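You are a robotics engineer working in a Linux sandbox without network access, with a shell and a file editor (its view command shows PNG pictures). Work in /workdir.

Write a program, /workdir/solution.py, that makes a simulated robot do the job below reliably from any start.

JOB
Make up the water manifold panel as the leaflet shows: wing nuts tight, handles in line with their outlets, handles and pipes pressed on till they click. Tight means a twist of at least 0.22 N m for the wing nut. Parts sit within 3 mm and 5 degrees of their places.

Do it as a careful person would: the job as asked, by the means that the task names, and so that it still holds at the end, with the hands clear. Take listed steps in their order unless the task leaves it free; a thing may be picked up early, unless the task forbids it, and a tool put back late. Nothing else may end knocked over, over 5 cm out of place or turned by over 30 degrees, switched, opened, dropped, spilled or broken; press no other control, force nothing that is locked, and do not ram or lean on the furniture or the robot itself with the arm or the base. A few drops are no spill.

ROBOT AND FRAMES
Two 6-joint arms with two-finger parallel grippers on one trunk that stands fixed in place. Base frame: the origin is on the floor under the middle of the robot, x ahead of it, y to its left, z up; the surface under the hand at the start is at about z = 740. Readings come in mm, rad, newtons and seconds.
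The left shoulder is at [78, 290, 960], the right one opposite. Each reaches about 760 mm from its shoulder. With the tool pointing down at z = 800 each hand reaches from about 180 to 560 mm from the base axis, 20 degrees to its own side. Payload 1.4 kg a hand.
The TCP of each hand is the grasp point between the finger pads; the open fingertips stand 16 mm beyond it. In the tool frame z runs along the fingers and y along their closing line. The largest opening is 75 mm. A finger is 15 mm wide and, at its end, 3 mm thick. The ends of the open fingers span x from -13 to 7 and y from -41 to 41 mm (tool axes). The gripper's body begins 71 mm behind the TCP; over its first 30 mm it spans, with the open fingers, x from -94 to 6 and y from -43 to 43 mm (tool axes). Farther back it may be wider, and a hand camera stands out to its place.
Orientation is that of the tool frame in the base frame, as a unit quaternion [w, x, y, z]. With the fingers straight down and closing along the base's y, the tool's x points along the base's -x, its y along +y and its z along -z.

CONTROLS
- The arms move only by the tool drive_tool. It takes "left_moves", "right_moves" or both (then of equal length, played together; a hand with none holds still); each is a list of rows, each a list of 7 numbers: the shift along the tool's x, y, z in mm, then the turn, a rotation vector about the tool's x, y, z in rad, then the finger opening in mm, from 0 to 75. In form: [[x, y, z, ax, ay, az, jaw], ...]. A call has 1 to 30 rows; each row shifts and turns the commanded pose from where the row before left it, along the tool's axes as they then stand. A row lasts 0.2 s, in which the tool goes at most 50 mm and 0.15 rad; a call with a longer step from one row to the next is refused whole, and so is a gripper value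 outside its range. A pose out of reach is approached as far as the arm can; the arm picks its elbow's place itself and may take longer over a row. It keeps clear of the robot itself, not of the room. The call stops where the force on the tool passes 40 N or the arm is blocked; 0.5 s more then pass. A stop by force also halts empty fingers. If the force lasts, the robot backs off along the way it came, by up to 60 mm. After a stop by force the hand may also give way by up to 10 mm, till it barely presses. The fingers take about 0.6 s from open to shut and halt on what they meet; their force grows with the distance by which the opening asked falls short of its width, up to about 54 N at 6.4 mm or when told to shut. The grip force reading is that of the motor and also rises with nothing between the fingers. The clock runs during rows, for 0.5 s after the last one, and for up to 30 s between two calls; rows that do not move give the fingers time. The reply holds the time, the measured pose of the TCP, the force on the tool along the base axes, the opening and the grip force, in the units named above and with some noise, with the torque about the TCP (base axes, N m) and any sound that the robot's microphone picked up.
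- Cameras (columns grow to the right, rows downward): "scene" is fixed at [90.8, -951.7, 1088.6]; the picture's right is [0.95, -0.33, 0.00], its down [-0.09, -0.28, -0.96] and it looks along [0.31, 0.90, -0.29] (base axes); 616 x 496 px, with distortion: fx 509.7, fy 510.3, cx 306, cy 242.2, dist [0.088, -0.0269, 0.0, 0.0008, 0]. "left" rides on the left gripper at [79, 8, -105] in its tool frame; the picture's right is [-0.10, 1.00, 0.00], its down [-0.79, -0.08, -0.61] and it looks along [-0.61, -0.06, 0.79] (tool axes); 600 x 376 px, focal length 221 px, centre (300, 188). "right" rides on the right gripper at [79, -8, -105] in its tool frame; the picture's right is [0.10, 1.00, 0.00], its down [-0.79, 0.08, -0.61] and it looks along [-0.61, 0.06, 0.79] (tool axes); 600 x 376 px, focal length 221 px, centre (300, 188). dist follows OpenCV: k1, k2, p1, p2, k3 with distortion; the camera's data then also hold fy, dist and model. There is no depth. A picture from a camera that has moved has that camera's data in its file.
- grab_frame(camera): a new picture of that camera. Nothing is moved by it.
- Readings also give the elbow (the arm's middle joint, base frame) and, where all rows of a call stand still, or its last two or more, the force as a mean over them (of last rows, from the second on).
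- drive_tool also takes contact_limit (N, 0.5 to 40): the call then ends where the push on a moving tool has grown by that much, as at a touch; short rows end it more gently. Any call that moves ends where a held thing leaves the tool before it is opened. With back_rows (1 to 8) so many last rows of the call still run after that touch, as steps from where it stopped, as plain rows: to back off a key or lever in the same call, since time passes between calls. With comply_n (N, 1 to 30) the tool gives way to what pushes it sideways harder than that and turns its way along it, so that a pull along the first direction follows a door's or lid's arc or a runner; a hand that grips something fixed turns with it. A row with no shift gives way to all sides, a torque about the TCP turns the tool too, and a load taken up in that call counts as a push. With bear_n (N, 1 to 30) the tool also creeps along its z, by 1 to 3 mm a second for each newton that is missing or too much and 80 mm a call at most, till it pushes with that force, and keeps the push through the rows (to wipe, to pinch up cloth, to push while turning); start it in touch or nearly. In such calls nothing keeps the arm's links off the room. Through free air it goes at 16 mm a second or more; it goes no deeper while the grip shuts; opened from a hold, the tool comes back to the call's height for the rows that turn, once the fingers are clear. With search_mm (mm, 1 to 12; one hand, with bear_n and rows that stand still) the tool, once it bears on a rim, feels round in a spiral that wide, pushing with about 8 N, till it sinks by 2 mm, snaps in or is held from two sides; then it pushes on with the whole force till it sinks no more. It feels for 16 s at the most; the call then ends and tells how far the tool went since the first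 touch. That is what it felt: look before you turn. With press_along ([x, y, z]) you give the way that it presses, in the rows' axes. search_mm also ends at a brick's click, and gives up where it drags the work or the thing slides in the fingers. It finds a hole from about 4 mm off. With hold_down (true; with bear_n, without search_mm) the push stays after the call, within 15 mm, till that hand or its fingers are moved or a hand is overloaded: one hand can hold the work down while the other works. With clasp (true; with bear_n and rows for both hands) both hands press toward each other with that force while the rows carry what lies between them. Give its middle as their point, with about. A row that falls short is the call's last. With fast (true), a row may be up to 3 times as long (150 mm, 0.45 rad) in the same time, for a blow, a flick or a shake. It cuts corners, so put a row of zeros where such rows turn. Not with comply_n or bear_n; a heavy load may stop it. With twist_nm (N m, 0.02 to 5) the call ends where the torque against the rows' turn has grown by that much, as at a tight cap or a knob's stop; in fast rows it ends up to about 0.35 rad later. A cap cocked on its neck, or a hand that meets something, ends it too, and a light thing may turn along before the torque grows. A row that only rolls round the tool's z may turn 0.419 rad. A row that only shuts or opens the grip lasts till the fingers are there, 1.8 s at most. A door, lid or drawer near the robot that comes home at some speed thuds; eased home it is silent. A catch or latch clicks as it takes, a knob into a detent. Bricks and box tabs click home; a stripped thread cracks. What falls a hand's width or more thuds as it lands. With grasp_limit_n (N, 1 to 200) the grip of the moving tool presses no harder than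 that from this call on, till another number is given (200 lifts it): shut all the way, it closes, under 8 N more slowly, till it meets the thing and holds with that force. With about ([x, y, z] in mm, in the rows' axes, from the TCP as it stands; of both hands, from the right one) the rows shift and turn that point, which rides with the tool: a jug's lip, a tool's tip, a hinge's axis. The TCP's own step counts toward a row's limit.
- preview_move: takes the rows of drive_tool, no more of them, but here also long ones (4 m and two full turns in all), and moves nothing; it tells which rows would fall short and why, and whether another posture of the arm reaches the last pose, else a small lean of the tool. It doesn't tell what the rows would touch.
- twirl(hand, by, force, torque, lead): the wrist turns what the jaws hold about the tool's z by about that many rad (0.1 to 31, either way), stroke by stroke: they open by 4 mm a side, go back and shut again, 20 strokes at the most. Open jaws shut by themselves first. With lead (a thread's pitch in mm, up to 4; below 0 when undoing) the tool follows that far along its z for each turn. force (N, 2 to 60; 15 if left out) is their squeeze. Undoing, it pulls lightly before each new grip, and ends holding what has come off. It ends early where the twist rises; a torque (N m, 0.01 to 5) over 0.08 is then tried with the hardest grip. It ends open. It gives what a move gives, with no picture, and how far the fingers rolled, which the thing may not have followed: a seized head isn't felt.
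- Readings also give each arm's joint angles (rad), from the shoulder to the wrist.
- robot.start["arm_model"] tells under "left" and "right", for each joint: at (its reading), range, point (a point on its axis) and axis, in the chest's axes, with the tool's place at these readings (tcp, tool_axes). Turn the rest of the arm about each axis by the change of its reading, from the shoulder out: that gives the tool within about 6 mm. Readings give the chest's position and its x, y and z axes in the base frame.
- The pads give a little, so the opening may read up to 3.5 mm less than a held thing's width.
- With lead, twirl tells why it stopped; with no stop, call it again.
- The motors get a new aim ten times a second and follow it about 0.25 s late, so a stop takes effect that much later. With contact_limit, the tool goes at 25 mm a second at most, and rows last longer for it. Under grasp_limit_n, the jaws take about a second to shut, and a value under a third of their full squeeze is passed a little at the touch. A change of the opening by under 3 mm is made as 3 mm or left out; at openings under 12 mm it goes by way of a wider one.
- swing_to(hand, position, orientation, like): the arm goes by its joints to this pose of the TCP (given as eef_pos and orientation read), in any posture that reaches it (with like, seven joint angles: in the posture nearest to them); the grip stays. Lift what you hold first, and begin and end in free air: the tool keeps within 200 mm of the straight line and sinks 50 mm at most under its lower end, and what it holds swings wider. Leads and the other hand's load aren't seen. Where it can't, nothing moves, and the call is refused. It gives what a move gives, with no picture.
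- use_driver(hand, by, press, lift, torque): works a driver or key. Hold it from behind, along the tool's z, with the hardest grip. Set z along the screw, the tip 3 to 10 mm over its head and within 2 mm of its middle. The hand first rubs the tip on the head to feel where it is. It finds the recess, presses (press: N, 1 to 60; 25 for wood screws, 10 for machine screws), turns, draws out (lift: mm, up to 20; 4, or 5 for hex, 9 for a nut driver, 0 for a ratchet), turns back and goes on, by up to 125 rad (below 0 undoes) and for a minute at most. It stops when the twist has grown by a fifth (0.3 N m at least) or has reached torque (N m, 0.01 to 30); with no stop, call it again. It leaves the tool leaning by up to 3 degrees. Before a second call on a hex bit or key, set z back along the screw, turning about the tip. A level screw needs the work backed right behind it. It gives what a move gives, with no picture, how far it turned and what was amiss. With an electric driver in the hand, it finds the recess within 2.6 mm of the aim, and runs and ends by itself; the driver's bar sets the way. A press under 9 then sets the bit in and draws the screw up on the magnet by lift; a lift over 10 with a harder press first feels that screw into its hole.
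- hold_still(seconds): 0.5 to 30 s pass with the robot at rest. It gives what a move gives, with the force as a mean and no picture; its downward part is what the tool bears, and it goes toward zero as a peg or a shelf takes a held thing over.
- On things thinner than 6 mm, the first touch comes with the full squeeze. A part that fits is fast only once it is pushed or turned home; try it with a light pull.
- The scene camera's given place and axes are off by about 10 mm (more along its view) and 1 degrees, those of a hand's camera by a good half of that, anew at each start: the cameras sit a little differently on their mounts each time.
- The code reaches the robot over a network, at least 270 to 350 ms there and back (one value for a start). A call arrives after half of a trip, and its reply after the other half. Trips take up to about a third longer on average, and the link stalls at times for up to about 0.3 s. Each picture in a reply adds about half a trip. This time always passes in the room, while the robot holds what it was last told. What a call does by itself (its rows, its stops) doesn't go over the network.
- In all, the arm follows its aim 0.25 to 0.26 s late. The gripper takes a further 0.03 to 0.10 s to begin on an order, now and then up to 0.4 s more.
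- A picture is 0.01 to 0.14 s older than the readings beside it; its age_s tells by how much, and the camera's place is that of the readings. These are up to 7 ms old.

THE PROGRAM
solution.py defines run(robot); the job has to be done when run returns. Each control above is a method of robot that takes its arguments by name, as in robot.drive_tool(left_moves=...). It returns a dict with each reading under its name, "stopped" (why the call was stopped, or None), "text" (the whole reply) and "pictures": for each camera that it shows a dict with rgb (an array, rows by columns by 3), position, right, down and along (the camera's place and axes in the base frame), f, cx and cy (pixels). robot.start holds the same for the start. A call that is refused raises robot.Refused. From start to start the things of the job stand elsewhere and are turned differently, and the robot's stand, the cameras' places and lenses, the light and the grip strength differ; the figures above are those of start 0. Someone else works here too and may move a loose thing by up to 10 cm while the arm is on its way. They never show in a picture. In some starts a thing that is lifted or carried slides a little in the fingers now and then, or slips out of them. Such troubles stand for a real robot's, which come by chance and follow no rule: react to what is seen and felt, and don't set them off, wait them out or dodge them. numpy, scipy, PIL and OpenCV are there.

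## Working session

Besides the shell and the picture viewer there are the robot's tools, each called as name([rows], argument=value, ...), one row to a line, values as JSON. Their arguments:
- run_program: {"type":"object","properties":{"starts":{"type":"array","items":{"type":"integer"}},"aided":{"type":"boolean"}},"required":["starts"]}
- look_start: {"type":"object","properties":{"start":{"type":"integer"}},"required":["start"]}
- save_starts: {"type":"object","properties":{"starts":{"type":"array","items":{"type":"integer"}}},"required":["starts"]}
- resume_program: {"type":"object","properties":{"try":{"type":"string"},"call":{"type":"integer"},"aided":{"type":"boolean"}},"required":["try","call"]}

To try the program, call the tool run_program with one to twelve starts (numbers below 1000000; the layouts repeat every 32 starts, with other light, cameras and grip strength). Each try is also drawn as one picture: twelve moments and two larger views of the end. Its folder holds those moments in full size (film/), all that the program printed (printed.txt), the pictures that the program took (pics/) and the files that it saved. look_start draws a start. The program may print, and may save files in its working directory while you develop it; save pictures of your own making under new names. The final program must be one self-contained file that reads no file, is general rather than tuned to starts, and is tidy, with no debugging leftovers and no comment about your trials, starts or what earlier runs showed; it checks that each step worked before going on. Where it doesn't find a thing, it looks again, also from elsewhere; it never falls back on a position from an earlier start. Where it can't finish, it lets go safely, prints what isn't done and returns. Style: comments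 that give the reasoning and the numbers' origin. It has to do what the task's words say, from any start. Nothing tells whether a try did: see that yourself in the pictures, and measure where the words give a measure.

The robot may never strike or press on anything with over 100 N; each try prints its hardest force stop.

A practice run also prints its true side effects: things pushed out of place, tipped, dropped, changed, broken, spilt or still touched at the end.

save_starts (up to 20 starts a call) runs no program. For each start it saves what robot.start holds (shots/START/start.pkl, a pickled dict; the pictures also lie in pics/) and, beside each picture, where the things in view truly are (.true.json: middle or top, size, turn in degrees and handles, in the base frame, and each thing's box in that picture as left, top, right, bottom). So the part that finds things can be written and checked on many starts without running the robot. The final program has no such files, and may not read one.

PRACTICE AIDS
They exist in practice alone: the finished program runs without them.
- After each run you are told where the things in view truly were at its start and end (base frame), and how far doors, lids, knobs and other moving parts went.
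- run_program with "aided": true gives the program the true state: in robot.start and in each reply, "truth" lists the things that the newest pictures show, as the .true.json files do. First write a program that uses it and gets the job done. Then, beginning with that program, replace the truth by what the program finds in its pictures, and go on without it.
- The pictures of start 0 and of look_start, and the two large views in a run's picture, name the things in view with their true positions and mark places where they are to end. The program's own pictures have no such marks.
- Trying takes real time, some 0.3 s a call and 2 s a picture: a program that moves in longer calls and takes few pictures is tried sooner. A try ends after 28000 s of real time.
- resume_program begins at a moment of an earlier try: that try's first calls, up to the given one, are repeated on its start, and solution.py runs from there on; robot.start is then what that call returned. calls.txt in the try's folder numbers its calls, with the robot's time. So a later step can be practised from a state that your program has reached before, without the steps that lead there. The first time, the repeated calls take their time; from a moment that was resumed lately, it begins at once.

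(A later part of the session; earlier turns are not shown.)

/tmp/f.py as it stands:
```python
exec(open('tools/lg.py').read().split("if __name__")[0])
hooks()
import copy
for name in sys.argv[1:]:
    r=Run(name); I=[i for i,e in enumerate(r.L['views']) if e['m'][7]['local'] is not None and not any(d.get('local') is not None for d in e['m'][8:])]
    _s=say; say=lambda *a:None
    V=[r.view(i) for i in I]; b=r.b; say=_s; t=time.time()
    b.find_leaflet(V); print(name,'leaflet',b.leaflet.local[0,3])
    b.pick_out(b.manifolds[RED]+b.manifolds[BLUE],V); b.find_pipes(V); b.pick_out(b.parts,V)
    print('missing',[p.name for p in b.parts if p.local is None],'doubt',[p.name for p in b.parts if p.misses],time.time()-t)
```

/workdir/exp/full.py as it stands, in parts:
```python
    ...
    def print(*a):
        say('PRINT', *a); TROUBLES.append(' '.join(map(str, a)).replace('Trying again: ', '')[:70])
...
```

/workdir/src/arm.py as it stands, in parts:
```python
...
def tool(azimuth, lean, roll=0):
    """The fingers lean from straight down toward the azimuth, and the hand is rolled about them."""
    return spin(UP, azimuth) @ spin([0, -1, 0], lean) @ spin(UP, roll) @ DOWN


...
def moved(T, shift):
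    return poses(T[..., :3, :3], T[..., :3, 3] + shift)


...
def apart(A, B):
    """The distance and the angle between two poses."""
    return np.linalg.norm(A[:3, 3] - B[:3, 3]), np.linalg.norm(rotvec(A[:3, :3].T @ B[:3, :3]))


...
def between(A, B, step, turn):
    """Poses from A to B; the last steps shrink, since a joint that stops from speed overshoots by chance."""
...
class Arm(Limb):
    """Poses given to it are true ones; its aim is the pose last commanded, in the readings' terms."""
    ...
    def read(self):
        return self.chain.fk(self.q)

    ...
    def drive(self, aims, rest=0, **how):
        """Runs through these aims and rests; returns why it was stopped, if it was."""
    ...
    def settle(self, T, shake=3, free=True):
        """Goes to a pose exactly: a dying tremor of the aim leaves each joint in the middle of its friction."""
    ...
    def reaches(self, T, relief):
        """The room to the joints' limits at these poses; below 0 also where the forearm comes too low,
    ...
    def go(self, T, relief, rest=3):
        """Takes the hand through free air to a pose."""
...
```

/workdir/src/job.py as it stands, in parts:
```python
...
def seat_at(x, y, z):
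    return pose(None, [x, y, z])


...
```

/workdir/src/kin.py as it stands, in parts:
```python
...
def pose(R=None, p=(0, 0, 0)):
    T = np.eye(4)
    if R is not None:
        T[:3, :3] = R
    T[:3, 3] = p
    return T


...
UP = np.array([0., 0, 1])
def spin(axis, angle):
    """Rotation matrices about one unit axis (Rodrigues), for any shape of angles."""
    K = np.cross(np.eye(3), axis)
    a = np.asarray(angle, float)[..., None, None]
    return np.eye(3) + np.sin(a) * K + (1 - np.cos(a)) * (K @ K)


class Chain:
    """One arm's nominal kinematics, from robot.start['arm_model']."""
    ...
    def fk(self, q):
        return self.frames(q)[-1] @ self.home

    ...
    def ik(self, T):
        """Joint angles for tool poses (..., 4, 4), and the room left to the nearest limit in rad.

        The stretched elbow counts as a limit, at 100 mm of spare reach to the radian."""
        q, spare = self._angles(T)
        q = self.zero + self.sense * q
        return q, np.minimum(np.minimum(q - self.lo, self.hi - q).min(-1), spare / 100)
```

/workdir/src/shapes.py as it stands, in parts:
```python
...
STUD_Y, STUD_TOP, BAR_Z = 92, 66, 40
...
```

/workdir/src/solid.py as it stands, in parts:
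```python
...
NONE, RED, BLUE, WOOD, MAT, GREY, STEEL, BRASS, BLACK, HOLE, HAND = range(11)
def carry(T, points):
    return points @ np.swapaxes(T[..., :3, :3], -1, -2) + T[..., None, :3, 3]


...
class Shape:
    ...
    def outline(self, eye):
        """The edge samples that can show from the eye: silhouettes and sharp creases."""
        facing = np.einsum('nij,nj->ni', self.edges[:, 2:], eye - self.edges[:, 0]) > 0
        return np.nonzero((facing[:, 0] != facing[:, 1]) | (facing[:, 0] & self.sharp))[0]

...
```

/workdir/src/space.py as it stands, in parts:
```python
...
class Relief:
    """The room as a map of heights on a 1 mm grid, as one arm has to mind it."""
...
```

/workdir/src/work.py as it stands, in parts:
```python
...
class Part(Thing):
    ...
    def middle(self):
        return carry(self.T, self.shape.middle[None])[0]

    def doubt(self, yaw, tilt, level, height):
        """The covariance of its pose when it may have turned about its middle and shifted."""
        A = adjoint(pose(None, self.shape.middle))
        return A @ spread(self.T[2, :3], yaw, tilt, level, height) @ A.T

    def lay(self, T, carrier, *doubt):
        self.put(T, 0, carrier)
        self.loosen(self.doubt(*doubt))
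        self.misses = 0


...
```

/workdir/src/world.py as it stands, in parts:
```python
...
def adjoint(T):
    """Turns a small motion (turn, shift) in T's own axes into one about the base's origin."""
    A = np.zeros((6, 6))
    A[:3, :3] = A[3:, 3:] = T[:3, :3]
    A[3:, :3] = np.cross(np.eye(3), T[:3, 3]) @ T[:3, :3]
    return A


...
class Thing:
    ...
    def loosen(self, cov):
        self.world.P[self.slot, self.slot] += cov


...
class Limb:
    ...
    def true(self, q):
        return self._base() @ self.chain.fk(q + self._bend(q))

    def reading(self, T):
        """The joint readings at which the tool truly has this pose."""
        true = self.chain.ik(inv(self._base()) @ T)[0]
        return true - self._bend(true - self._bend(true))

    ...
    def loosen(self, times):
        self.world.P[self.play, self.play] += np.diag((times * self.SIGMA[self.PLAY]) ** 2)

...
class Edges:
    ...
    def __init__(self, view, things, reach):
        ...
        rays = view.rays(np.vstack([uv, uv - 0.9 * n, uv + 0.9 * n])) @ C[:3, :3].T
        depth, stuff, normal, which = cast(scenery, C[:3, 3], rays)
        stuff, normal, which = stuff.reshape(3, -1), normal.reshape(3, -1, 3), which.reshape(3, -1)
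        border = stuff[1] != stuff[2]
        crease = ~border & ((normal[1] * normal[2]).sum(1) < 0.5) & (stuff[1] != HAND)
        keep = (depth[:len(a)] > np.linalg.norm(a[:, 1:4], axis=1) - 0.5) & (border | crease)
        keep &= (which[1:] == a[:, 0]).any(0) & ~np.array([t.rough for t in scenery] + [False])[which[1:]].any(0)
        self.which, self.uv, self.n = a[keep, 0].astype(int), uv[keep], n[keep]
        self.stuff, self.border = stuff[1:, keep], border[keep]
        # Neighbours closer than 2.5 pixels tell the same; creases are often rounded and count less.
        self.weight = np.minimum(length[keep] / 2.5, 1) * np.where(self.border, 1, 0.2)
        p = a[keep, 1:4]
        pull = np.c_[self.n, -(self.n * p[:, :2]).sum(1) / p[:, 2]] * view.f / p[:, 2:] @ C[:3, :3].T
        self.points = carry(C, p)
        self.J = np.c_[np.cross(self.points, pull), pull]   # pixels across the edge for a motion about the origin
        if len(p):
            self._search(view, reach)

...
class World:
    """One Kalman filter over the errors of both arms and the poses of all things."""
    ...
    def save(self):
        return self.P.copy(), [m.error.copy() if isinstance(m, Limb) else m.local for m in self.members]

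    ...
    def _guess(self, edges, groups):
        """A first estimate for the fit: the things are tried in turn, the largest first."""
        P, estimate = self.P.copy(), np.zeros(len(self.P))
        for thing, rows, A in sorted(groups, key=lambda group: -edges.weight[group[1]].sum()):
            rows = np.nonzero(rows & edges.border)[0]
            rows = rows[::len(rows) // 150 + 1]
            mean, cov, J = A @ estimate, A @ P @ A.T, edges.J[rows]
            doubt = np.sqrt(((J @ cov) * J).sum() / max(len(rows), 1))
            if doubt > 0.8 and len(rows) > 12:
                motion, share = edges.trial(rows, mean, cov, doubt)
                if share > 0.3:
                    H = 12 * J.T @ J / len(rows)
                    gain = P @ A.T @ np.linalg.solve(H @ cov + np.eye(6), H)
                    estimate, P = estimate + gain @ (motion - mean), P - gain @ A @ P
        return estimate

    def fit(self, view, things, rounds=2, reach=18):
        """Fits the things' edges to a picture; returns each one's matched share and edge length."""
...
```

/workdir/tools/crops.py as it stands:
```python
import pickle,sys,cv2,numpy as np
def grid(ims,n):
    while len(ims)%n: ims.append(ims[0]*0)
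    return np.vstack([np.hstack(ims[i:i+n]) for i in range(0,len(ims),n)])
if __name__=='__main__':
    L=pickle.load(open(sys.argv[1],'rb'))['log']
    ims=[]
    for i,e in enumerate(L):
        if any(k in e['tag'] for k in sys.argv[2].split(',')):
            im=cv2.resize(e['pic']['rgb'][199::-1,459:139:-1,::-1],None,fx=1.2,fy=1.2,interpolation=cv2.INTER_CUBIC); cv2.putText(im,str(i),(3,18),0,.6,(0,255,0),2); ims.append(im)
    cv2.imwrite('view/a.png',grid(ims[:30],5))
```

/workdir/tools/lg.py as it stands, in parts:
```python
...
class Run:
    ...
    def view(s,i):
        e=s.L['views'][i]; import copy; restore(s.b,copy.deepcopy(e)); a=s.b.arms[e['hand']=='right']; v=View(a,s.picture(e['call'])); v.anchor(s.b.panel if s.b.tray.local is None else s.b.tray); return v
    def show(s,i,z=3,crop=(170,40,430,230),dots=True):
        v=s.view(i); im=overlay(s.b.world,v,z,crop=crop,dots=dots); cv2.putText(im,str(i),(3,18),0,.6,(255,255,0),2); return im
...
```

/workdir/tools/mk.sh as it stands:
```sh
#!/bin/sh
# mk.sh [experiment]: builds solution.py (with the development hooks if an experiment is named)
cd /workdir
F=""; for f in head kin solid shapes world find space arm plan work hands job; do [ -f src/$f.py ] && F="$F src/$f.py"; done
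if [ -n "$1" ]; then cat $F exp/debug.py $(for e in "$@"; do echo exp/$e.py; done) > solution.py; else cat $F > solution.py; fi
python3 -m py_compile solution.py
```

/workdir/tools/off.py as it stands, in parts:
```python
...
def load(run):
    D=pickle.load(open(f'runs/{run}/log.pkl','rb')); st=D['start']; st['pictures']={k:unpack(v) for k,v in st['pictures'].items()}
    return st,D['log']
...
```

```bash
cd /workdir && cat > exp/e10.py <<'E'
# settle strategies
def slide(a, T, step=6):
    """straight move; each joint's aim leads by the friction learnt for the way it turns"""
    goal = a.reading(T)
    q = np.vstack([a.q, a.chain.ik(np.array(between(a.read, a.chain.fk(goal), step, 0.09)))[0]])
    dq = np.diff(q, axis=0)
    sign = np.where(abs(goal - a.q) < 0.0007, 0, np.sign(dq))
    leads = np.where(sign > 0, a.band[0], np.where(sign < 0, a.band[1], a.band.mean(0)))
    aims = q[1:] + leads
    pre = [a.q + leads[0] * .8 + .2 * a.lead] if PRE else []
    q0 = a.q.copy()
    a.drive(a.chain.fk(np.array(pre + list(aims))), 1)
    lead, s = a.lead, sign[-1]
    moved_ = (a.q - q0) * s
    for j in range(6):
        if s[j]:
            k = 0 if s[j] > 0 else 1
            a.band[k, j] = lead[j] + s[j] * (0 if moved_[j] > 0.001 else 0.15 * abs(a.FRICTION[j]))
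    return s
PRE = True
def experiment(robot):
    w = World(); arms = [Arm(w, robot, h) for h in ('left', 'right')]; arms[0].other, arms[1].other = arms[1], arms[0]
    R = Relief([]); rng = np.random.default_rng(5); out = []
    for a in arms:
        a.band = np.array([1, -1])[:, None] * abs(a.FRICTION); a.jaw = 20
        a.other.go(a.other.true(a.other.rest), R, 0)
        for trial in range(12):
            while True:
                az = -a.side * rng.uniform(0, 1); r = rng.uniform(250, 580); p = a.chain.point[0] + spin(UP, az) @ [r, 0, 0]; p[2] = 890
                T = pose(tool(az + rng.normal() * .5, rng.uniform(0, .7), rng.uniform(-1.5, 1.5)), p)
                if 230 < p[0] < 520 and a.reaches(np.array([T, moved(T, 30 * UP)]), R).min() > .05: break
            a.go(moved(T, 24 * UP), R)
            for k, (h, sd, shake) in enumerate([(11, 1.5, 3), (5, 1, 2.5), (5, .7, 2), (-3, .5, 1.6)]):
                G = moved(T, h * UP + rng.normal(size=3) * [sd, sd, 0])
                for it in range(1 if trial % 3 == 0 else 3):
                    q0 = a.q.copy()
                    if trial % 3 == 0: a.settle(G, shake, free=k < 3); s = 0 * q0
                    else: s = slide(a, G)
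                    out.append(np.r_[a.side, trial, k, it, a.T[:3, 3] - G[:3, 3], (a.q - a.reading(G)) * 1e3, (a.q - q0) * 1e3, a.lead * 1e3, s, a.q[2] - a.chain.zero[2]])
    np.save('settle.npy', np.array(out))
E
sh tools/mk.sh e10
```

```text
(no output)
```

run_program(starts=[0,2,5,28], aided=true)

```text
start 0: the program ran to its end; ended at 527 s after 250 calls; force stops 0; side effects: none; picture: runs/021_start0/film.png
truly, at the start (base frame, mm): manifold panel middle [440.0, -133.0, 796.0], turned -90.0 degrees; hot manifold middle [482.0, -356.0, 779.0], turned -180.0 degrees; clamp bar middle [379.0, -464.0, 760.0], turned 0.0 degrees; cold manifold middle [480.0, 89.0, 779.0], turned 0.0 degrees; clamp bar middle [377.0, 196.0, 760.0], turned 0.0 degrees; wing nut middle [326.0, -352.0, 761.0], turned 35.0 degrees; red valve handle middle [288.0, -493.0, 763.0], turned -154.0 degrees; red pipe stub middle [566.0, -478.0, 799.0], turned -90.0 degrees; red valve handle middle [236.0, -397.0, 749.0], turned 44.0 degrees; red pipe stub middle [506.0, -478.0, 799.0], turned -90.0 degrees; red valve handle middle [331.0, -436.0, 763.0], turned 102.0 degrees; red pipe stub middle [446.0, -478.0, 799.0], turned -90.0 degrees; wing nut middle [328.0, 210.0, 761.0], turned 30.0 degrees; blue valve handle middle [265.0, -8.0, 748.0], turned 0.0 degrees; blue pipe stub middle [564.0, 212.0, 799.0], turned -90.0 degrees; blue valve handle middle [264.0, 206.0, 748.0], turned 44.0 degrees
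truly, at the end (base frame, mm): manifold panel middle [440.0, -133.0, 796.0], turned -90.0 degrees; hot manifold middle [482.0, -356.0, 779.0], turned -180.0 degrees; clamp bar middle [379.0, -464.0, 760.0], turned 0.0 degrees; cold manifold middle [480.0, 89.0, 779.0], turned 0.0 degrees; clamp bar middle [377.0, 196.0, 760.0], turned 0.0 degrees; wing nut middle [326.0, -352.0, 761.0], turned 35.0 degrees; red valve handle middle [288.0, -493.0, 763.0], turned -154.0 degrees; red pipe stub middle [566.0, -478.0, 799.0], turned -90.0 degrees; red valve handle middle [236.0, -397.0, 749.0], turned 44.0 degrees; red pipe stub middle [506.0, -478.0, 799.0], turned -90.0 degrees; red valve handle middle [331.0, -436.0, 763.0], turned 102.0 degrees; red pipe stub middle [446.0, -478.0, 799.0], turned -90.0 degrees; wing nut middle [328.0, 210.0, 761.0], turned 30.0 degrees; blue valve handle middle [265.0, -8.0, 748.0], turned 0.0 degrees; blue pipe stub middle [564.0, 212.0, 799.0], turned -90.0 degrees; blue valve handle middle [264.0, 206.0, 748.0], turned 44.0 degrees
calls 250 secs 377 cpu 4

start 2: the program ran to its end; ended at 524 s after 250 calls; force stops 0; side effects: none; picture: runs/021_start2/film.png
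truly, at the start (base frame, mm): manifold panel middle [379.0, -256.0, 796.0], turned -91.0 degrees; hot manifold middle [464.0, -526.0, 779.0], turned 0.0 degrees; clamp bar middle [501.0, -437.0, 760.0], turned -95.0 degrees; cold manifold middle [423.0, -34.0, 779.0], turned -1.0 degrees; clamp bar middle [321.0, 75.0, 760.0], turned -1.0 degrees; wing nut middle [218.0, -296.0, 761.0], turned -60.0 degrees; red valve handle middle [218.0, -224.0, 763.0], turned 19.0 degrees; red pipe stub middle [500.0, -602.0, 799.0], turned -91.0 degrees; red valve handle middle [336.0, -425.0, 763.0], turned 127.0 degrees; red pipe stub middle [440.0, -602.0, 799.0], turned -91.0 degrees; red valve handle middle [313.0, -491.0, 763.0], turned 18.0 degrees; red pipe stub middle [380.0, -601.0, 799.0], turned -91.0 degrees; wing nut middle [267.0, 113.0, 761.0], turned 58.0 degrees; blue valve handle middle [262.0, -79.0, 763.0], turned 100.0 degrees; blue pipe stub middle [508.0, 88.0, 799.0], turned -91.0 degrees; blue valve handle middle [254.0, -19.0, 763.0], turned -91.0 degrees
truly, at the end (base frame, mm): manifold panel middle [379.0, -256.0, 796.0], turned -91.0 degrees; hot manifold middle [464.0, -526.0, 779.0], turned 0.0 degrees; clamp bar middle [501.0, -437.0, 760.0], turned -95.0 degrees; cold manifold middle [423.0, -34.0, 779.0], turned -1.0 degrees; clamp bar middle [321.0, 75.0, 760.0], turned -1.0 degrees; wing nut middle [218.0, -296.0, 761.0], turned -60.0 degrees; red valve handle middle [218.0, -224.0, 763.0], turned 19.0 degrees; red valve handle middle [336.0, -425.0, 763.0], turned 127.0 degrees; wing nut middle [267.0, 113.0, 761.0], turned 58.0 degrees; blue valve handle middle [262.0, -79.0, 763.0], turned 100.0 degrees; blue pipe stub middle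 [508.0, 88.0, 799.0], turned -91.0 degrees; blue valve handle middle [254.0, -19.0, 763.0], turned -91.0 degrees; blue pipe stub middle [448.0, 88.0, 799.0], turned -91.0 degrees; blue valve handle middle [255.0, 36.0, 763.0], turned -91.0 degrees; blue pipe stub middle [388.0, 89.0, 799.0], turned -91.0 degrees; manifold kit board middle [379.0, -256.0, 757.0], turned -91.0 degrees
calls 250 secs 374 cpu 4

start 5: the program ran to its end; ended at 529 s after 250 calls; force stops 0; side effects: none; picture: runs/021_start5/film.png
truly, at the start (base frame, mm): manifold panel middle [509.0, -185.0, 796.0], turned 96.0 degrees; hot manifold middle [534.0, -398.0, 779.0], turned -178.0 degrees; clamp bar middle [484.0, -560.0, 760.0], turned 92.0 degrees; cold manifold middle [522.0, 47.0, 779.0], turned 2.0 degrees; clamp bar middle [416.0, 151.0, 760.0], turned 2.0 degrees; wing nut middle [360.0, -510.0, 761.0], turned -45.0 degrees; red valve handle middle [364.0, -360.0, 763.0], turned -88.0 degrees; red pipe stub middle [622.0, -518.0, 799.0], turned -88.0 degrees; red valve handle middle [417.0, -504.0, 763.0], turned 106.0 degrees; red pipe stub middle [562.0, -520.0, 799.0], turned -88.0 degrees; red valve handle middle [304.0, -365.0, 748.0], turned 104.0 degrees; red pipe stub middle [502.0, -521.0, 799.0], turned -88.0 degrees; wing nut middle [352.0, 175.0, 764.0], turned -88.0 degrees; blue valve handle middle [379.0, 6.0, 763.0], turned 6.0 degrees; blue pipe stub middle [603.0, 172.0, 799.0], turned -88.0 degrees; blue valve handle middle [329.0, -212.0, 763.0], turned 23.0 degrees
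truly, at the end (base frame, mm): manifold panel middle [509.0, -185.0, 796.0], turned 96.0 degrees; hot manifold middle [534.0, -398.0, 779.0], turned -178.0 degrees; clamp bar middle [484.0, -560.0, 760.0], turned 92.0 degrees; cold manifold middle [522.0, 47.0, 779.0], turned 2.0 degrees; clamp bar middle [416.0, 151.0, 760.0], turned 2.0 degrees; wing nut middle [360.0, -510.0, 761.0], turned -45.0 degrees; red valve handle middle [364.0, -360.0, 763.0], turned -88.0 degrees; red pipe stub middle [622.0, -518.0, 799.0], turned -88.0 degrees; red valve handle middle [417.0, -504.0, 763.0], turned 106.0 degrees; red pipe stub middle [562.0, -520.0, 799.0], turned -88.0 degrees; red valve handle middle [304.0, -365.0, 748.0], turned 104.0 degrees; red pipe stub middle [502.0, -521.0, 799.0], turned -88.0 degrees; wing nut middle [352.0, 175.0, 764.0], turned -88.0 degrees; blue valve handle middle [379.0, 6.0, 763.0], turned 6.0 degrees; blue pipe stub middle [603.0, 172.0, 799.0], turned -88.0 degrees; blue valve handle middle [329.0, -212.0, 763.0], turned 23.0 degrees
calls 250 secs 373 cpu 4

start 28: the program ran to its end; ended at 534 s after 250 calls; force stops 0; side effects: none; picture: runs/021_start28/film.png
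truly, at the start (base frame, mm): manifold panel middle [540.0, -90.0, 796.0], turned -90.0 degrees; hot manifold middle [581.0, -313.0, 779.0], turned 180.0 degrees; clamp bar middle [478.0, -420.0, 760.0], turned 0.0 degrees; cold manifold middle [581.0, 133.0, 779.0], turned 0.0 degrees; clamp bar middle [478.0, 240.0, 760.0], turned 0.0 degrees; wing nut middle [415.0, -445.0, 764.0], turned -90.0 degrees; red valve handle middle [414.0, -334.0, 763.0], turned -67.0 degrees; red pipe stub middle [665.0, -435.0, 799.0], turned -90.0 degrees; red valve handle middle [377.0, -160.0, 763.0], turned -145.0 degrees; red pipe stub middle [605.0, -435.0, 799.0], turned -90.0 degrees; red valve handle middle [364.0, -416.0, 757.0], turned -87.0 degrees; red pipe stub middle [545.0, -435.0, 799.0], turned -90.0 degrees; wing nut middle [403.0, 245.0, 761.0], turned 57.0 degrees; blue valve handle middle [412.0, 90.0, 763.0], turned -90.0 degrees; blue pipe stub middle [665.0, 255.0, 799.0], turned -90.0 degrees; blue valve handle middle [416.0, 128.0, 763.0], turned 106.0 degrees
truly, at the end (base frame, mm): manifold panel middle [540.0, -90.0, 796.0], turned -90.0 degrees; hot manifold middle [581.0, -313.0, 779.0], turned 180.0 degrees; clamp bar middle [478.0, -420.0, 760.0], turned 0.0 degrees; cold manifold middle [581.0, 133.0, 779.0], turned 0.0 degrees; clamp bar middle [478.0, 240.0, 760.0], turned 0.0 degrees; wing nut middle [415.0, -445.0, 764.0], turned -90.0 degrees; red valve handle middle [414.0, -334.0, 763.0], turned -67.0 degrees; red pipe stub middle [665.0, -435.0, 799.0], turned -90.0 degrees; red valve handle middle [377.0, -160.0, 763.0], turned -145.0 degrees; red pipe stub middle [605.0, -435.0, 799.0], turned -90.0 degrees; red valve handle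 middle [364.0, -416.0, 757.0], turned -87.0 degrees; red pipe stub middle [545.0, -435.0, 799.0], turned -90.0 degrees; wing nut middle [403.0, 245.0, 761.0], turned 57.0 degrees; blue valve handle middle [412.0, 90.0, 763.0], turned -90.0 degrees; blue pipe stub middle [665.0, 255.0, 799.0], turned -90.0 degrees; blue valve handle middle [416.0, 128.0, 763.0], turned 106.0 degrees
calls 250 secs 375 cpu 4
```

```bash
cd /workdir && cat > /tmp/v.py <<'E'
import numpy as np
np.set_printoptions(suppress=True,linewidth=220,precision=1)
import sys
for n in 0,2,5,28:
    o=np.load(f'runs/{sys.argv[1]}_start{n}/settle.npy')
    A=o[:,1]%3==0; e=np.linalg.norm(o[:,4:6],axis=1)
    f=lambda m:'%.2f/%.1f'%(np.sqrt((e[m]**2).mean()),e[m].max())
    print(n,'A',[f(A&(o[:,2]==k)) for k in range(4)],'B',[[f(~A&(o[:,2]==k)&(o[:,3]==it)) for it in range(3)] for k in range(4)])
    for side in 1,-1:
        m=~A&(o[:,0]==side); mv=o[m,13:19]; ld=o[m,19:25]; s=o[m,25:31]
        print('   lead+',[('%.1f±%.1f'%(ld[(mv[:,j]>1.5),j].mean(),ld[(mv[:,j]>1.5),j].std())) for j in range(6)],'lead-',[('%.1f±%.1f'%(ld[(mv[:,j]<-1.5),j].mean(),ld[(mv[:,j]<-1.5),j].std())) for j in range(6)])
o=np.load(f'runs/{sys.argv[1]}_start2/settle.npy'); m=(o[:,0]==-1)&(o[:,1]>=4)&(o[:,1]<6)
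for r in o[m]: print(r[1:4].astype(int),r[4:7],'e',r[7:13],'mv',r[13:19],'ld',r[19:25])
E
python3 /tmp/v.py 021
```

```text
0 A ['1.64/2.1', '1.28/2.0', '1.42/3.0', '1.04/2.1'] B [['1.62/3.3', '1.89/4.6', '1.71/3.9'], ['1.11/2.1', '1.55/3.2', '1.26/2.3'], ['1.22/2.4', '1.29/2.4', '1.33/3.8'], ['1.41/3.1', '1.29/2.8', '1.57/3.2']]
   lead+ ['-0.4±1.7', '2.7±3.4', '0.4±4.7', '7.5±6.3', '8.1±4.0', '3.8±4.8'] lead- ['-0.2±1.8', '-4.0±3.2', '0.2±6.8', '-6.4±6.2', '-4.3±4.1', '-8.4±2.8']
   lead+ ['0.6±2.5', '1.6±2.9', '3.8±5.0', '6.9±4.8', '7.3±6.0', '9.0±3.6'] lead- ['0.7±1.8', '-4.6±3.4', '1.4±4.4', '-5.0±4.5', '-6.0±4.7', '-8.3±3.6']
2 A ['1.36/2.3', '0.96/1.6', '1.41/2.3', '1.25/2.2'] B [['1.42/2.5', '1.64/3.7', '1.42/2.6'], ['1.60/2.8', '1.41/2.9', '1.33/2.5'], ['1.63/3.3', '1.23/2.6', '1.44/3.9'], ['0.90/1.7', '1.10/2.5', '1.49/2.9']]
   lead+ ['-1.2±1.8', '3.7±2.9', '0.5±5.1', '5.9±5.9', '5.4±3.0', '4.5±3.9'] lead- ['-1.2±2.0', '-3.8±3.2', '1.6±3.9', '-5.6±7.4', '-5.2±4.9', '-6.5±3.7']
   lead+ ['-0.2±1.8', '0.6±3.2', '2.5±4.2', '7.5±4.9', '8.5±5.7', '6.7±3.5'] lead- ['-0.5±2.0', '-4.2±2.7', '1.7±4.6', '-6.0±5.9', '-6.7±4.7', '-7.9±4.4']
5 A ['1.74/2.7', '1.49/2.2', '1.74/2.8', '1.32/2.3'] B [['1.97/3.1', '1.83/4.9', '1.34/2.3'], ['1.57/3.0', '1.72/3.5', '1.50/2.9'], ['1.65/3.5', '1.55/2.6', '1.57/2.9'], ['1.48/3.3', '1.52/3.5', '1.74/3.4']]
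   lead+ ['0.4±2.4', '1.7±4.5', '2.5±5.4', '3.8±6.0', '5.7±3.4', '9.0±2.6'] lead- ['0.6±2.7', '-3.3±3.3', '2.3±6.5', '-7.1±6.0', '-4.4±4.3', '-7.6±5.1']
   lead+ ['1.3±2.7', '0.5±3.6', '4.1±5.5', '5.9±6.0', '7.2±4.0', '7.1±3.0'] lead- ['1.2±2.3', '-4.7±4.5', '2.7±5.5', '-5.7±5.7', '-6.3±4.1', '-5.5±2.7']
28 A ['1.47/2.9', '1.42/2.6', '1.33/2.5', '1.07/1.6'] B [['1.78/2.9', '1.61/3.6', '1.53/4.3'], ['1.56/3.7', '1.38/4.3', '1.59/3.8'], ['1.02/1.7', '1.19/2.5', '1.10/2.3'], ['0.99/1.6', '0.87/1.7', '1.20/3.1']]
   lead+ ['0.3±1.9', '2.1±2.6', '-0.4±5.4', '7.7±5.0', '5.5±4.8', '6.2±5.4'] lead- ['0.0±2.1', '-2.9±3.0', '-1.9±5.2', '-5.2±5.0', '-4.4±3.1', '-9.1±4.1']
   lead+ ['1.1±1.7', '0.7±4.0', '2.9±3.4', '6.2±4.1', '7.5±4.4', '10.2±5.6'] lead- ['1.4±2.4', '-4.0±3.4', '1.1±4.4', '-6.9±4.7', '-3.5±3.6', '-6.4±3.8']
[4 0 0] [ 0.1 -1.  -0.2] e [ 1.  -3.1  3.8 -1.6  6.3 -0.2] mv [  0.7  10.7  41.2 -48.   -4.4   5.5] ld [  0.4   4.3   0.   -4.7 -11.2   9.6]
[4 0 1] [-0.6 -0.7 -0.5] e [ 1.4  5.  -3.9  7.5  2.4 -1.6] mv [ 0.4  8.1 -7.7  9.1 -3.9 -1.3] ld [ -0.4  -0.7   4.9   3.3 -13.6   2.7]
[4 0 2] [-0.5 -0.2 -0.2] e [ 0.   4.2 -3.9  6.2 -0.8  1.8] mv [-1.3 -0.8  0.  -1.3 -3.2  3.3] ld [ -0.9  -5.4   4.  -10.9 -12.9   7.8]
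[4 1 0] [ 1.5 -1.1 -0.1] e [-3.2 -0.7  0.7 -1.8  3.7 -6.1] mv [ -2.4  -0.5  24.8 -32.6   4.7  -7. ] ld [ 4.9 -3.   4.8 -9.1  9.6 -1.2]
[4 1 1] [-0.9  0.1 -0.2] e [ 2.3 -2.1  3.2 -1.9 -1.  -2.1] mv [ 5.5 -1.4  2.5 -0.  -4.7  4. ] ld [  3.1  -1.6   1.7   5.1 -11.9   9.9]
[4 1 2] [-0.  -1.3 -1. ] e [-1.  -2.6  6.8 -4.6  3.4  0. ] mv [-3.4 -0.5  3.7 -2.7  4.3  2.1] ld [ 0.1  2.  -2.  11.4  6.2  9.9]
[4 2 0] [-0.7  0.5  0.2] e [ 2.4  4.8 -6.4  7.8 -0.6  1.8] mv [  5.6   6.9 -12.6  12.3  -3.6   3.8] ld [  0.7  -1.4   2.9   5.4 -11.4   8.2]
[4 2 1] [0.  0.1 0.7] e [ 1.  -2.  -0.8  1.3  2.1  2.2] mv [-1.5 -6.8  5.5 -6.5  2.7  0.4] ld [ -0.8  -4.7   5.7 -10.5  -4.7  -3.3]
[4 2 2] [0.2 0.5 0. ] e [ 0.5 -0.5  0.5 -2.6  0.3  1.8] mv [-0.5  1.5  1.3 -4.  -1.7 -0.3] ld [ -1.3  -0.9   5.2  -7.9 -11.8  -7.3]
[4 3 0] [ 0.2 -0.6 -0.1] e [-1.4 -0.5  0.9 -0.   0.4 -2.1] mv [ -0.7  14.7  17.2 -29.    0.3  -2.7] ld [ 2.1 -0.4  4.4 -7.9 -3.2  1.5]
[4 3 1] [-0.3 -0.1  0. ] e [ 1.1 -0.5  0.3  0.4  0.7 -1.6] mv [ 2.5  0.1 -0.5  0.4  0.3  0.5] ld [ 1.6 -2.   2.6 -1.7 -3.5  9.8]
[4 3 2] [ 0.8 -0.2  0.5] e [-1.9 -0.7 -1.5  0.8  2.   3.7] mv [-2.9 -0.2 -1.9  0.4  1.3  5.3] ld [ 0.1 -1.8  4.3 -2.1 -4.8  8.2]
[5 0 0] [-0.4  0.1 -0.2] e [ 0.3 -2.6  3.3 -2.7  0.3 -1.1] mv [ 17.5  22.7  45.3 -80.4   0.1  26.2] ld [ 1.2  2.4  1.1 -5.3 -3.2  9.3]
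[5 0 1] [ 0.5  0.5 -0.2] e [ 2.4  3.1 -1.2 -1.2  0.9  5. ] mv [ 2.1  5.7 -4.4  1.4  0.6  6.2] ld [-1.9 -0.5  2.3  6.6 -3.9  4.2]
[5 0 2] [0.3 1.2 1. ] e [-0.2 -0.7 -0.7 -1.5 -9.6 -5.3] mv [ -2.7  -3.8   0.4  -0.3 -10.5 -10.3] ld [ 0.2 -3.8  1.8  8.  -2.4 -4.1]
[5 1 0] [0.4 0.2 0. ] e [ 1.3  4.  -4.1  3.6  1.2  3.5] mv [-21.   12.   17.2 -17.1  -0.1 -11.8] ld [-1.2 -4.2  7.4 -8.9 -3.7 -7.7]
[5 1 1] [-0.1 -0.3 -1.6] e [-2.9  6.2  2.2 -4.7 -2.7  0.2] mv [-4.2  2.2  6.3 -8.3 -3.8 -3.3] ld [ 1.6 -9.8  5.1 -4.3 -3.  -8.1]
[5 1 2] [0.1 0.7 1.6] e [  3.2 -10.8   3.7  -2.7   1.4   2.1] mv [  6.1 -17.1   1.5   2.    4.    1.8] ld [-2.  -0.1 -1.5 12.5  4.6 -4.1]
[5 2 0] [0.3 0.  1.7] e [ 0.1 -7.9  0.6  0.1 -0.3  0.7] mv [ 0.3  5.3 -4.5  1.  -0.   1.8] ld [-0.3  3.8 -3.6 12.3  1.   3.4]
[5 2 1] [-0.4  0.4 -1.3] e [ 1.2  4.2  1.2 -1.5 -0.1 -1. ] mv [ 1.1 12.1  0.6 -1.6  0.2 -1.8] ld [-1.4 -0.2 -0.5  5.4  0.8 -7.1]
[5 2 2] [1.  1.2 0.5] e [ 5.9  2.9 -4.1 -0.1  0.8 -0.4] mv [ 4.7 -1.3 -5.3  1.4  0.9  0.6] ld [-4.3 -2.8  0.5 12.3 -0.1  3.7]
[5 3 0] [-0.6  0.  -0.3] e [-0.2  4.1 -5.   9.8  0.6  0.2] mv [ -9.1  24.5  18.9 -32.6  -1.6  -2.2] ld [ -4.7  -4.1  10.2 -14.2  -3.7  -7.4]
[5 3 1] [-1.4 -0.9 -1.5] e [-4.5 -2.9  8.7 -5.   0.5  1.2] mv [ -4.3  -7.   13.7 -14.8  -0.1   1. ] ld [ 1.   0.3  1.5 -9.2 -0.2 -2.1]
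[5 3 2] [-1.1 -1.  -1.2] e [-4.1 -4.1  8.2 -5.3  1.4  1.7] mv [ 0.4 -1.2 -0.5 -0.3  1.   0.5] ld [ 1.9  0.3 -7.7 17.5 -1.1 -9.1]
```

```bash
cd /workdir && cat > exp/e10.py <<'E'
def experiment(robot):
    w = World(); arms = [Arm(w, robot, h) for h in ('left', 'right')]; arms[0].other, arms[1].other = arms[1], arms[0]
    R = Relief([]); out = []; a = arms[1]; a.jaw = 20
    a.other.go(a.other.true(a.other.rest), R, 0)
    a.go(pose(tool(.4, .3, .3), [470, -130, 890]), R)
    q0 = a.chain.ik(a.aim)[0]; step = np.array([1, 2, -2, 2.5, 2.5, 2.5]) / 1000
    def note(tag):
        out.append(np.r_[tag, (a.chain.ik(a.aim)[0] - q0) * 1e3, (a.q - q0) * 1e3, (np.array(a.reply['right_joint angles'])[Chain.REAL] - q0) * 1e3, a.reply['time']])
    for k in [0, 0, 0] + list(range(1, 11)) + list(range(9, -7, -1)) + list(range(-5, 3)):
        a.drive([a.chain.fk(q0 + k * step)]); note(0)
        if k % 4 == 0:
            a.drive([], 1); note(1)
    for j in range(4):
        for k in 3, 0:
            a.drive([a.chain.fk(q0 + k * step * 4)]); note(2)
            for _ in range(2): a.drive([], 1); note(3)
    np.save('settle.npy', np.array(out))
E
sh tools/mk.sh e10
```

```text
(no output)
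```

run_program(starts=[2], aided=true)

```text
start 2: the program ran to its end; ended at 85 s after 74 calls; force stops 0; side effects: none; picture: runs/022_start2/film.png
truly, at the start (base frame, mm): manifold panel middle [379.0, -256.0, 796.0], turned -91.0 degrees; hot manifold middle [464.0, -526.0, 779.0], turned 0.0 degrees; clamp bar middle [501.0, -437.0, 760.0], turned -95.0 degrees; cold manifold middle [423.0, -34.0, 779.0], turned -1.0 degrees; clamp bar middle [321.0, 75.0, 760.0], turned -1.0 degrees; wing nut middle [218.0, -296.0, 761.0], turned -60.0 degrees; red valve handle middle [218.0, -224.0, 763.0], turned 19.0 degrees; red pipe stub middle [500.0, -602.0, 799.0], turned -91.0 degrees; red valve handle middle [336.0, -425.0, 763.0], turned 127.0 degrees; red pipe stub middle [440.0, -602.0, 799.0], turned -91.0 degrees; red valve handle middle [313.0, -491.0, 763.0], turned 18.0 degrees; red pipe stub middle [380.0, -601.0, 799.0], turned -91.0 degrees; wing nut middle [267.0, 113.0, 761.0], turned 58.0 degrees; blue valve handle middle [262.0, -79.0, 763.0], turned 100.0 degrees; blue pipe stub middle [508.0, 88.0, 799.0], turned -91.0 degrees; blue valve handle middle [254.0, -19.0, 763.0], turned -91.0 degrees
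truly, at the end (base frame, mm): manifold panel middle [379.0, -256.0, 796.0], turned -91.0 degrees; hot manifold middle [464.0, -526.0, 779.0], turned 0.0 degrees; clamp bar middle [501.0, -437.0, 760.0], turned -95.0 degrees; cold manifold middle [423.0, -34.0, 779.0], turned -1.0 degrees; clamp bar middle [321.0, 75.0, 760.0], turned -1.0 degrees; wing nut middle [218.0, -296.0, 761.0], turned -60.0 degrees; red valve handle middle [218.0, -224.0, 763.0], turned 19.0 degrees; red valve handle middle [336.0, -425.0, 763.0], turned 127.0 degrees; wing nut middle [267.0, 113.0, 761.0], turned 58.0 degrees; blue valve handle middle [262.0, -79.0, 763.0], turned 100.0 degrees; blue pipe stub middle [508.0, 88.0, 799.0], turned -91.0 degrees; blue valve handle middle [254.0, -19.0, 763.0], turned -91.0 degrees; blue pipe stub middle [448.0, 88.0, 799.0], turned -91.0 degrees; blue valve handle middle [255.0, 36.0, 763.0], turned -91.0 degrees; blue pipe stub middle [388.0, 89.0, 799.0], turned -91.0 degrees; manifold kit board middle [379.0, -256.0, 757.0], turned -91.0 degrees
calls 74 secs 64 cpu 1
```

```bash
cd /workdir && python3 -c "
import numpy as np
np.set_printoptions(suppress=True,linewidth=220,precision=1,floatmode='fixed')
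o=np.load('runs/022_start2/settle.npy')
for r in o: print(int(r[0]),r[1:3],'q',r[7:13],'J',r[13:19].round().astype(int))
"
```

```text
0 [0.0 0.0] q [-3.5 -5.7  6.6  3.7  3.3  3.6] J [-4 -6  5  4  3  4]
1 [0.0 0.0] q [-3.3 -5.4  6.6  3.4  3.4  3.8] J [-4 -6  5  4  3  4]
0 [0.0 0.0] q [-3.3 -5.4  6.6  3.4  3.4  3.8] J [-4 -4  5  4  3  4]
1 [0.0 0.0] q [-3.3 -5.4  6.6  3.4  3.4  3.8] J [-4 -4  5  4  3  4]
0 [0.0 0.0] q [-3.2 -4.9  5.8  3.8  3.4  3.9] J [-4 -4  5  4  3  4]
1 [0.0 0.0] q [-3.2 -4.8  6.0  3.4  3.4  3.9] J [-4 -4  5  4  3  4]
0 [1.0 2.0] q [-0.8 -2.2  1.4  5.5  3.8  4.4] J [ 0 -3  2  4  5  4]
0 [2.0 4.0] q [-1.0 -2.0  3.1  3.5  4.0  6.0] J [-2 -1  2  4  3  4]
0 [3.0 6.0] q [-0.8 -0.1 -0.3  5.0  4.1  6.2] J [ 0 -1  0  4  5  6]
0 [4.0 8.0] q [ 0.1 -0.2  0.6  4.2  4.1  5.2] J [ 0 -1  0  4  5  6]
1 [4.0 8.0] q [ 0.1 -0.1  0.9  3.9  4.1  5.2] J [ 0 -1  0  4  5  6]
0 [ 5.0 10.0] q [  4.2   9.5 -11.5   6.8   6.6   4.4] J [  5  10 -12   8   7   6]
0 [ 6.0 12.0] q [  4.4   9.7 -11.8   6.9   6.7   4.6] J [  5  10 -12   8   7   6]
0 [ 7.0 14.0] q [  4.6   9.1 -10.3   6.1   6.7   4.8] J [  5  10 -11   8   7   6]
0 [ 8.0 16.0] q [  6.1  11.6 -13.4   8.7  12.2  13.8] J [  7  10 -11   8  10  13]
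1 [ 8.0 16.0] q [  6.1  11.6 -13.3   8.9  12.6  16.3] J [  7  10 -11   8  12  14]
0 [ 9.0 18.0] q [  6.3  11.8 -13.3   8.7  12.6  16.5] J [  7  10 -11   8  12  14]
0 [10.0 20.0] q [ 11.3  13.0 -10.5   7.4  21.2  15.7] J [ 10  13 -12   9  21  16]
0 [ 9.0 18.0] q [ 11.1  15.4 -15.2   9.6  21.1  15.6] J [ 10  17 -16  11  21  16]
0 [ 8.0 16.0] q [  7.0  15.2 -14.6   9.1  18.6  16.3] J [  7  17 -16  11  19  16]
1 [ 8.0 16.0] q [  7.6  14.7 -14.2   9.3  18.8  16.9] J [  8  15 -16  11  19  16]
0 [ 7.0 14.0] q [  7.9  14.4 -14.2   9.5  18.9  17.2] J [  8  15 -17  13  19  16]
0 [ 6.0 12.0] q [  8.0  14.0 -13.9   9.6  18.9  17.3] J [  8  15 -17  13  19  16]
0 [ 5.0 10.0] q [  7.9  14.3 -14.5   9.9  18.9  17.2] J [  8  15 -17  13  19  16]
0 [4.0 8.0] q [ 5.6 14.8 -9.3 12.4 17.6 15.8] J [ 5 13 -9 13 17 16]
1 [4.0 8.0] q [ 4.4 12.6 -6.1  9.2 15.5 14.9] J [ 5 13 -9 13 17 14]
0 [3.0 6.0] q [ 5.0 10.4 -1.5  8.8 15.5 15.5] J [ 5 11 -4 11 16 14]
0 [2.0 4.0] q [ 4.5 10.2 -2.4  9.9 15.3 15.0] J [ 5 11 -4 11 16 14]
0 [1.0 2.0] q [ 4.1 10.3 -3.0 10.4 15.3 14.7] J [ 3 11 -4 11 16 14]
0 [0.0 0.0] q [-0.2  2.8  3.2  2.7  6.0  6.5] J [0 3 2 4 7 6]
1 [0.0 0.0] q [0.6 3.0 3.2 2.6 5.9 5.4] J [1 4 2 4 7 6]
0 [-1.0 -2.0] q [-0.1  3.2  2.1  3.4  6.0  6.6] J [0 3 2 4 5 6]
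0 [-2.0 -4.0] q [-0.3  1.4  4.4  0.9  6.1  6.4] J [0 3 0 4 5 4]
0 [-3.0 -6.0] q [-0.4  1.7  3.6  1.5  6.1  6.3] J [0 3 0 4 5 4]
0 [-4.0 -8.0] q [-1.8  4.4 -2.3  6.6  0.0 -4.4] J [-2  3  0  4  2 -3]
1 [-4.0 -8.0] q [-1.7  2.1  1.2  3.1  0.1 -5.0] J [-2  3  0  4  2 -3]
0 [ -5.0 -10.0] q [-4.8 -7.6 13.1 -5.7 -8.0 -5.0] J [-4 -8 14 -6 -7 -3]
0 [ -6.0 -12.0] q [-4.7 -9.0 15.5 -8.8 -7.6 -3.0] J [-6 -8 14 -8 -7 -3]
0 [ -5.0 -10.0] q [-4.9 -9.1 15.8 -8.9 -7.7 -3.2] J [-6 -8 14 -8 -7 -5]
0 [-4.0 -8.0] q [-2.6 -7.1 11.8 -6.7 -5.3 -3.1] J [-2 -8 12 -8 -5 -3]
1 [-4.0 -8.0] q [-2.7 -6.8 10.9 -6.2 -5.3 -3.2] J [-2 -8 12 -8 -5 -3]
0 [-3.0 -6.0] q [-3.2 -6.7 10.9 -6.1 -5.4 -3.7] J [-4 -8 12 -8 -5 -5]
0 [-2.0 -4.0] q [-4.1 -6.7  6.0 -7.4 -7.0 -2.5] J [-4 -6  5 -8 -5 -3]
0 [-1.0 -2.0] q [-2.9 -6.7  5.5 -7.2 -7.0 -3.8] J [-2 -6  5 -8 -5 -3]
0 [0.0 0.0] q [-1.3 -4.0  4.2 -8.3 -4.8 -4.5] J [ 0 -4  3 -6 -4 -3]
1 [0.0 0.0] q [-0.5 -3.9  4.0 -8.1 -2.6 -4.0] J [ 0 -4  3 -6 -4 -3]
0 [1.0 2.0] q [ 0.6 -4.3  4.7 -8.4 -2.3 -3.0] J [ 0 -4  3 -6 -4 -3]
0 [2.0 4.0] q [ 1.6 -1.1  2.1 -7.0 -2.1 -2.0] J [ 1 -1  0 -6 -4 -3]
2 [12.0 24.0] q [ 12.4  18.4 -16.8  14.4  21.1  17.6] J [ 12  20 -19  16  21  16]
3 [12.0 24.0] q [ 12.5  19.7 -19.2  20.0  25.1  19.7] J [ 12  20 -21  20  24  20]
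3 [12.0 24.0] q [ 12.7  19.9 -19.5  20.1  25.1  19.9] J [ 12  20 -21  20  24  20]
2 [0.0 0.0] q [ 3.6  3.1  4.3  8.1 12.6 10.1] J [ 5  4  0 13 14 11]
3 [0.0 0.0] q [1.6 3.1 4.3 5.5 7.9 6.1] J [1 4 2 8 9 6]
3 [0.0 0.0] q [1.5 3.5 3.7 5.7 7.9 6.0] J [1 4 2 8 9 6]
2 [12.0 24.0] q [ 10.7  18.3 -18.6  14.0  19.1  18.1] J [ 10  18 -19  14  19  18]
3 [12.0 24.0] q [ 11.3  18.4 -18.3  17.9  21.5  22.8] J [ 12  18 -19  20  21  21]
3 [12.0 24.0] q [ 11.5  18.6 -18.6  18.0  21.6  23.0] J [ 12  18 -19  20  21  21]
2 [0.0 0.0] q [ 2.8  5.4  3.2  8.7 12.5 11.1] J [ 1  6  0 11 12 11]
3 [0.0 0.0] q [ 1.9  0.1  7.7  3.4 10.5  8.6] J [ 1  3  5  4 10  9]
3 [0.0 0.0] q [ 1.9  0.1  7.7  3.4 10.5  8.6] J [ 1  1  5  4 10  9]
2 [12.0 24.0] q [ 11.6  15.9 -13.6  13.6  21.2  18.7] J [ 12  15 -11  11  22  20]
3 [12.0 24.0] q [ 13.1  20.3 -18.1  18.3  25.5  22.2] J [ 12  20 -19  18  24  21]
3 [12.0 24.0] q [ 13.3  20.4 -18.4  18.4  25.6  22.4] J [ 14  20 -19  18  24  21]
2 [0.0 0.0] q [ 4.6  8.2 -1.2 10.5 15.0 12.6] J [ 5  8  0  9 14 13]
3 [0.0 0.0] q [ 3.6  7.3 -0.1  5.9  8.8 10.6] J [ 3  8 -2  8  9 11]
3 [0.0 0.0] q [ 3.5  7.6 -0.9  6.4  8.8 10.5] J [ 3  8 -2  8  9 11]
2 [12.0 24.0] q [ 11.0  15.7 -11.1   9.1  19.4  20.2] J [ 12  17 -14  11  19  21]
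3 [12.0 24.0] q [ 11.2  18.0 -15.2  15.2  21.8  24.6] J [ 12  18 -14  14  21  23]
3 [12.0 24.0] q [ 11.2  18.0 -15.2  15.2  21.8  24.6] J [ 12  18 -14  14  21  23]
2 [0.0 0.0] q [ 3.9  9.4 -3.6 13.6 10.8 13.2] J [ 3 10 -5 14 10 13]
3 [0.0 0.0] q [ 2.9  9.3 -3.7 11.4  6.4 10.2] J [ 3 10 -4 11  9 11]
3 [0.0 0.0] q [ 2.8  8.7 -2.9 11.0  6.3 10.1] J [ 3 10 -4 11  9 11]
```

```bash
cd /workdir
python3 - <<'E'
import re
s=open('src/world.py').read()
s=s.replace("""        self.stuff, self.border = stuff[1:, keep], border[keep]
        # Neighbours closer than 2.5 pixels tell the same; creases are often rounded and count less.
        self.weight = np.minimum(length[keep] / 2.5, 1) * np.where(self.border, 1, 0.2)""",
"""        # Neighbours closer than 2.5 pixels tell the same. Creases are rounded and count less, but for
        # the black bars': those are their clearest edges, and easily taken for their outline.
        self.stuff, self.sharp = stuff[1:, keep], (border | (stuff[1] == BLACK))[keep]
        self.weight = np.minimum(length[keep] / 2.5, 1) * np.where(self.sharp, 1, 0.2)""")
s=s.replace("edges.border","edges.sharp")
open('src/world.py','w').write(s)
E
grep -n "border" src/*.py | grep -v find.py; cat > /tmp/v.py <<'E'
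exec(open('/workdir/tools/lg.py').read().split("if __name__")[0])
def test(a,i,prev,seat=False):
    b=a.b; v=a.view(prev); arm=v.limb; part=arm.held; old=part.local.copy()
    v=a.view(i); out=[]; res=[]
    for rep in range(3):
        v=a.view(i); b.world.P[:]=0
        if seat:
            S=seat_at(0,np.sign((inv(b.panel.T)@part.T)[1,3])*STUD_Y,BAR_Z); k=min(part.kind.same,key=lambda k:apart(b.panel.T@S@k,part.T)[1]); part.lay(b.panel.T@S@k,b.panel,0.02,0.02,0.7,.7); cov=part.doubt(0.08, 0.05, 2.5, 1)
        else:
            part.local=old.copy(); A=adjoint(inv(part.local) @ pose(None, [0, 0, 8])); cov=A @ np.diag(np.array([0.04, 0.2, 0.06, 3.5, 0.4, 3.5]) ** 2) @ A.T; part.loosen(cov/400)
        T0=part.T; r=b.world.fit(v,[part]); T1=part.T
        part.loosen(cov); r2=b.world.fit(v,[part],3)
        res.append('%.2f>%.2f d%.1f t%.1f'%(r[part][0],r2[part][0],np.linalg.norm(carry(T0,part.shape.middle[None])-part.middle),np.degrees(apart(T0,part.T)[1])))
    print(a.dir[-8:],i,res)
a=Run('020_start28')
for i in 40,41,42,43: test(a,i,39)
a=Run('020_start5')
for i in 46,47,48,49: test(a,i,45)
test(a,50,49,True)
a=Run('020_start2/../020_start2')
for i in 58,59,60: test(a,i,57)
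test(a,61,60,True)
for i in 65,66,67: test(a,i,64)
test(a,68,67,True)
E
OMP_NUM_THREADS=1 python3 /tmp/v.py
```

```text
src/world.py:267:        border = stuff[1] != stuff[2]
src/world.py:268:        crease = ~border & ((normal[1] * normal[2]).sum(1) < 0.5) & (stuff[1] != HAND)
src/world.py:269:        keep = (depth[:len(a)] > np.linalg.norm(a[:, 1:4], axis=1) - 0.5) & (border | crease)
src/world.py:274:        self.stuff, self.sharp = stuff[1:, keep], (border | (stuff[1] == BLACK))[keep]
src/world.py:286:        line = cv2.remap(view.floats, at, None, cv2.INTER_CUBIC, borderMode=cv2.BORDER_REPLICATE).clip(0)
_start28 40 ['0.72>0.79 d2.3 t1.0', '0.72>0.79 d2.2 t1.0', '0.72>0.79 d2.3 t1.0']
_start28 41 ['0.71>0.70 d0.8 t0.5', '0.71>0.70 d0.8 t0.5', '0.71>0.70 d0.8 t0.5']
_start28 42 ['0.66>0.65 d1.8 t2.7', '0.66>0.65 d1.7 t2.7', '0.66>0.66 d1.7 t2.7']
_start28 43 ['0.73>0.73 d0.5 t0.6', '0.73>0.73 d0.5 t0.6', '0.73>0.73 d0.5 t0.6']
0_start5 46 ['0.70>0.73 d0.7 t0.7', '0.70>0.72 d0.9 t0.7', '0.70>0.73 d0.9 t0.7']
0_start5 47 ['0.60>0.62 d0.6 t5.8', '0.60>0.60 d1.0 t0.2', '0.60>0.59 d0.5 t5.9']
0_start5 48 ['0.54>0.57 d0.5 t5.2', '0.54>0.56 d0.8 t0.2', '0.54>0.57 d0.5 t5.2']
0_start5 49 ['0.51>0.60 d0.6 t4.7', '0.51>0.60 d0.5 t4.7', '0.51>0.60 d0.5 t4.7']
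0_start5 50 ['0.76>0.77 d1.5 t1.7', '0.76>0.79 d8.2 t4.0', '0.76>0.77 d1.5 t1.7']
0_start2 58 ['0.68>0.71 d1.3 t2.1', '0.68>0.70 d1.3 t2.0', '0.68>0.70 d1.4 t2.1']
0_start2 59 ['0.67>0.70 d1.6 t2.3', '0.67>0.69 d1.6 t2.2', '0.67>0.70 d1.6 t2.5']
0_start2 60 ['0.65>0.65 d2.8 t4.6', '0.65>0.65 d1.5 t2.0', '0.65>0.67 d3.7 t5.9']
0_start2 61 ['0.70>0.75 d5.1 t1.8', '0.70>0.78 d7.3 t5.6', '0.70>0.77 d7.3 t5.6']
0_start2 65 ['0.75>0.80 d2.4 t2.5', '0.75>0.80 d2.4 t2.5', '0.75>0.80 d2.4 t2.5']
0_start2 66 ['0.68>0.74 d1.0 t1.7', '0.68>0.74 d1.0 t1.7', '0.68>0.74 d0.7 t1.3']
0_start2 67 ['0.72>0.78 d1.6 t2.3', '0.72>0.78 d1.6 t2.3', '0.72>0.75 d1.6 t2.2']
0_start2 68 ['0.79>0.85 d0.3 t1.8', '0.79>0.85 d0.3 t1.8', '0.79>0.85 d0.3 t1.8']
```

```bash
cd /workdir && cat > /tmp/v.py <<'E'
exec(open('/workdir/tools/lg.py').read().split("if __name__")[0])
a=Run('020_start5'); b=Run('020_start2/../020_start2')
c=(255,75,345,215)
ims=[a.show(45,z=5,crop=c),a.show(49,z=5,crop=c),b.show(60,z=5,crop=c),b.show(61,z=5,crop=c),b.show(55,z=5,crop=c),b.show(63,z=5,crop=c),b.show(66,z=5,crop=c),b.show(68,z=5,crop=c)]
cv2.imwrite('view/a.png',grid(ims,4))
E
OMP_NUM_THREADS=1 python3 /tmp/v.py
```

```text
(no output)
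```

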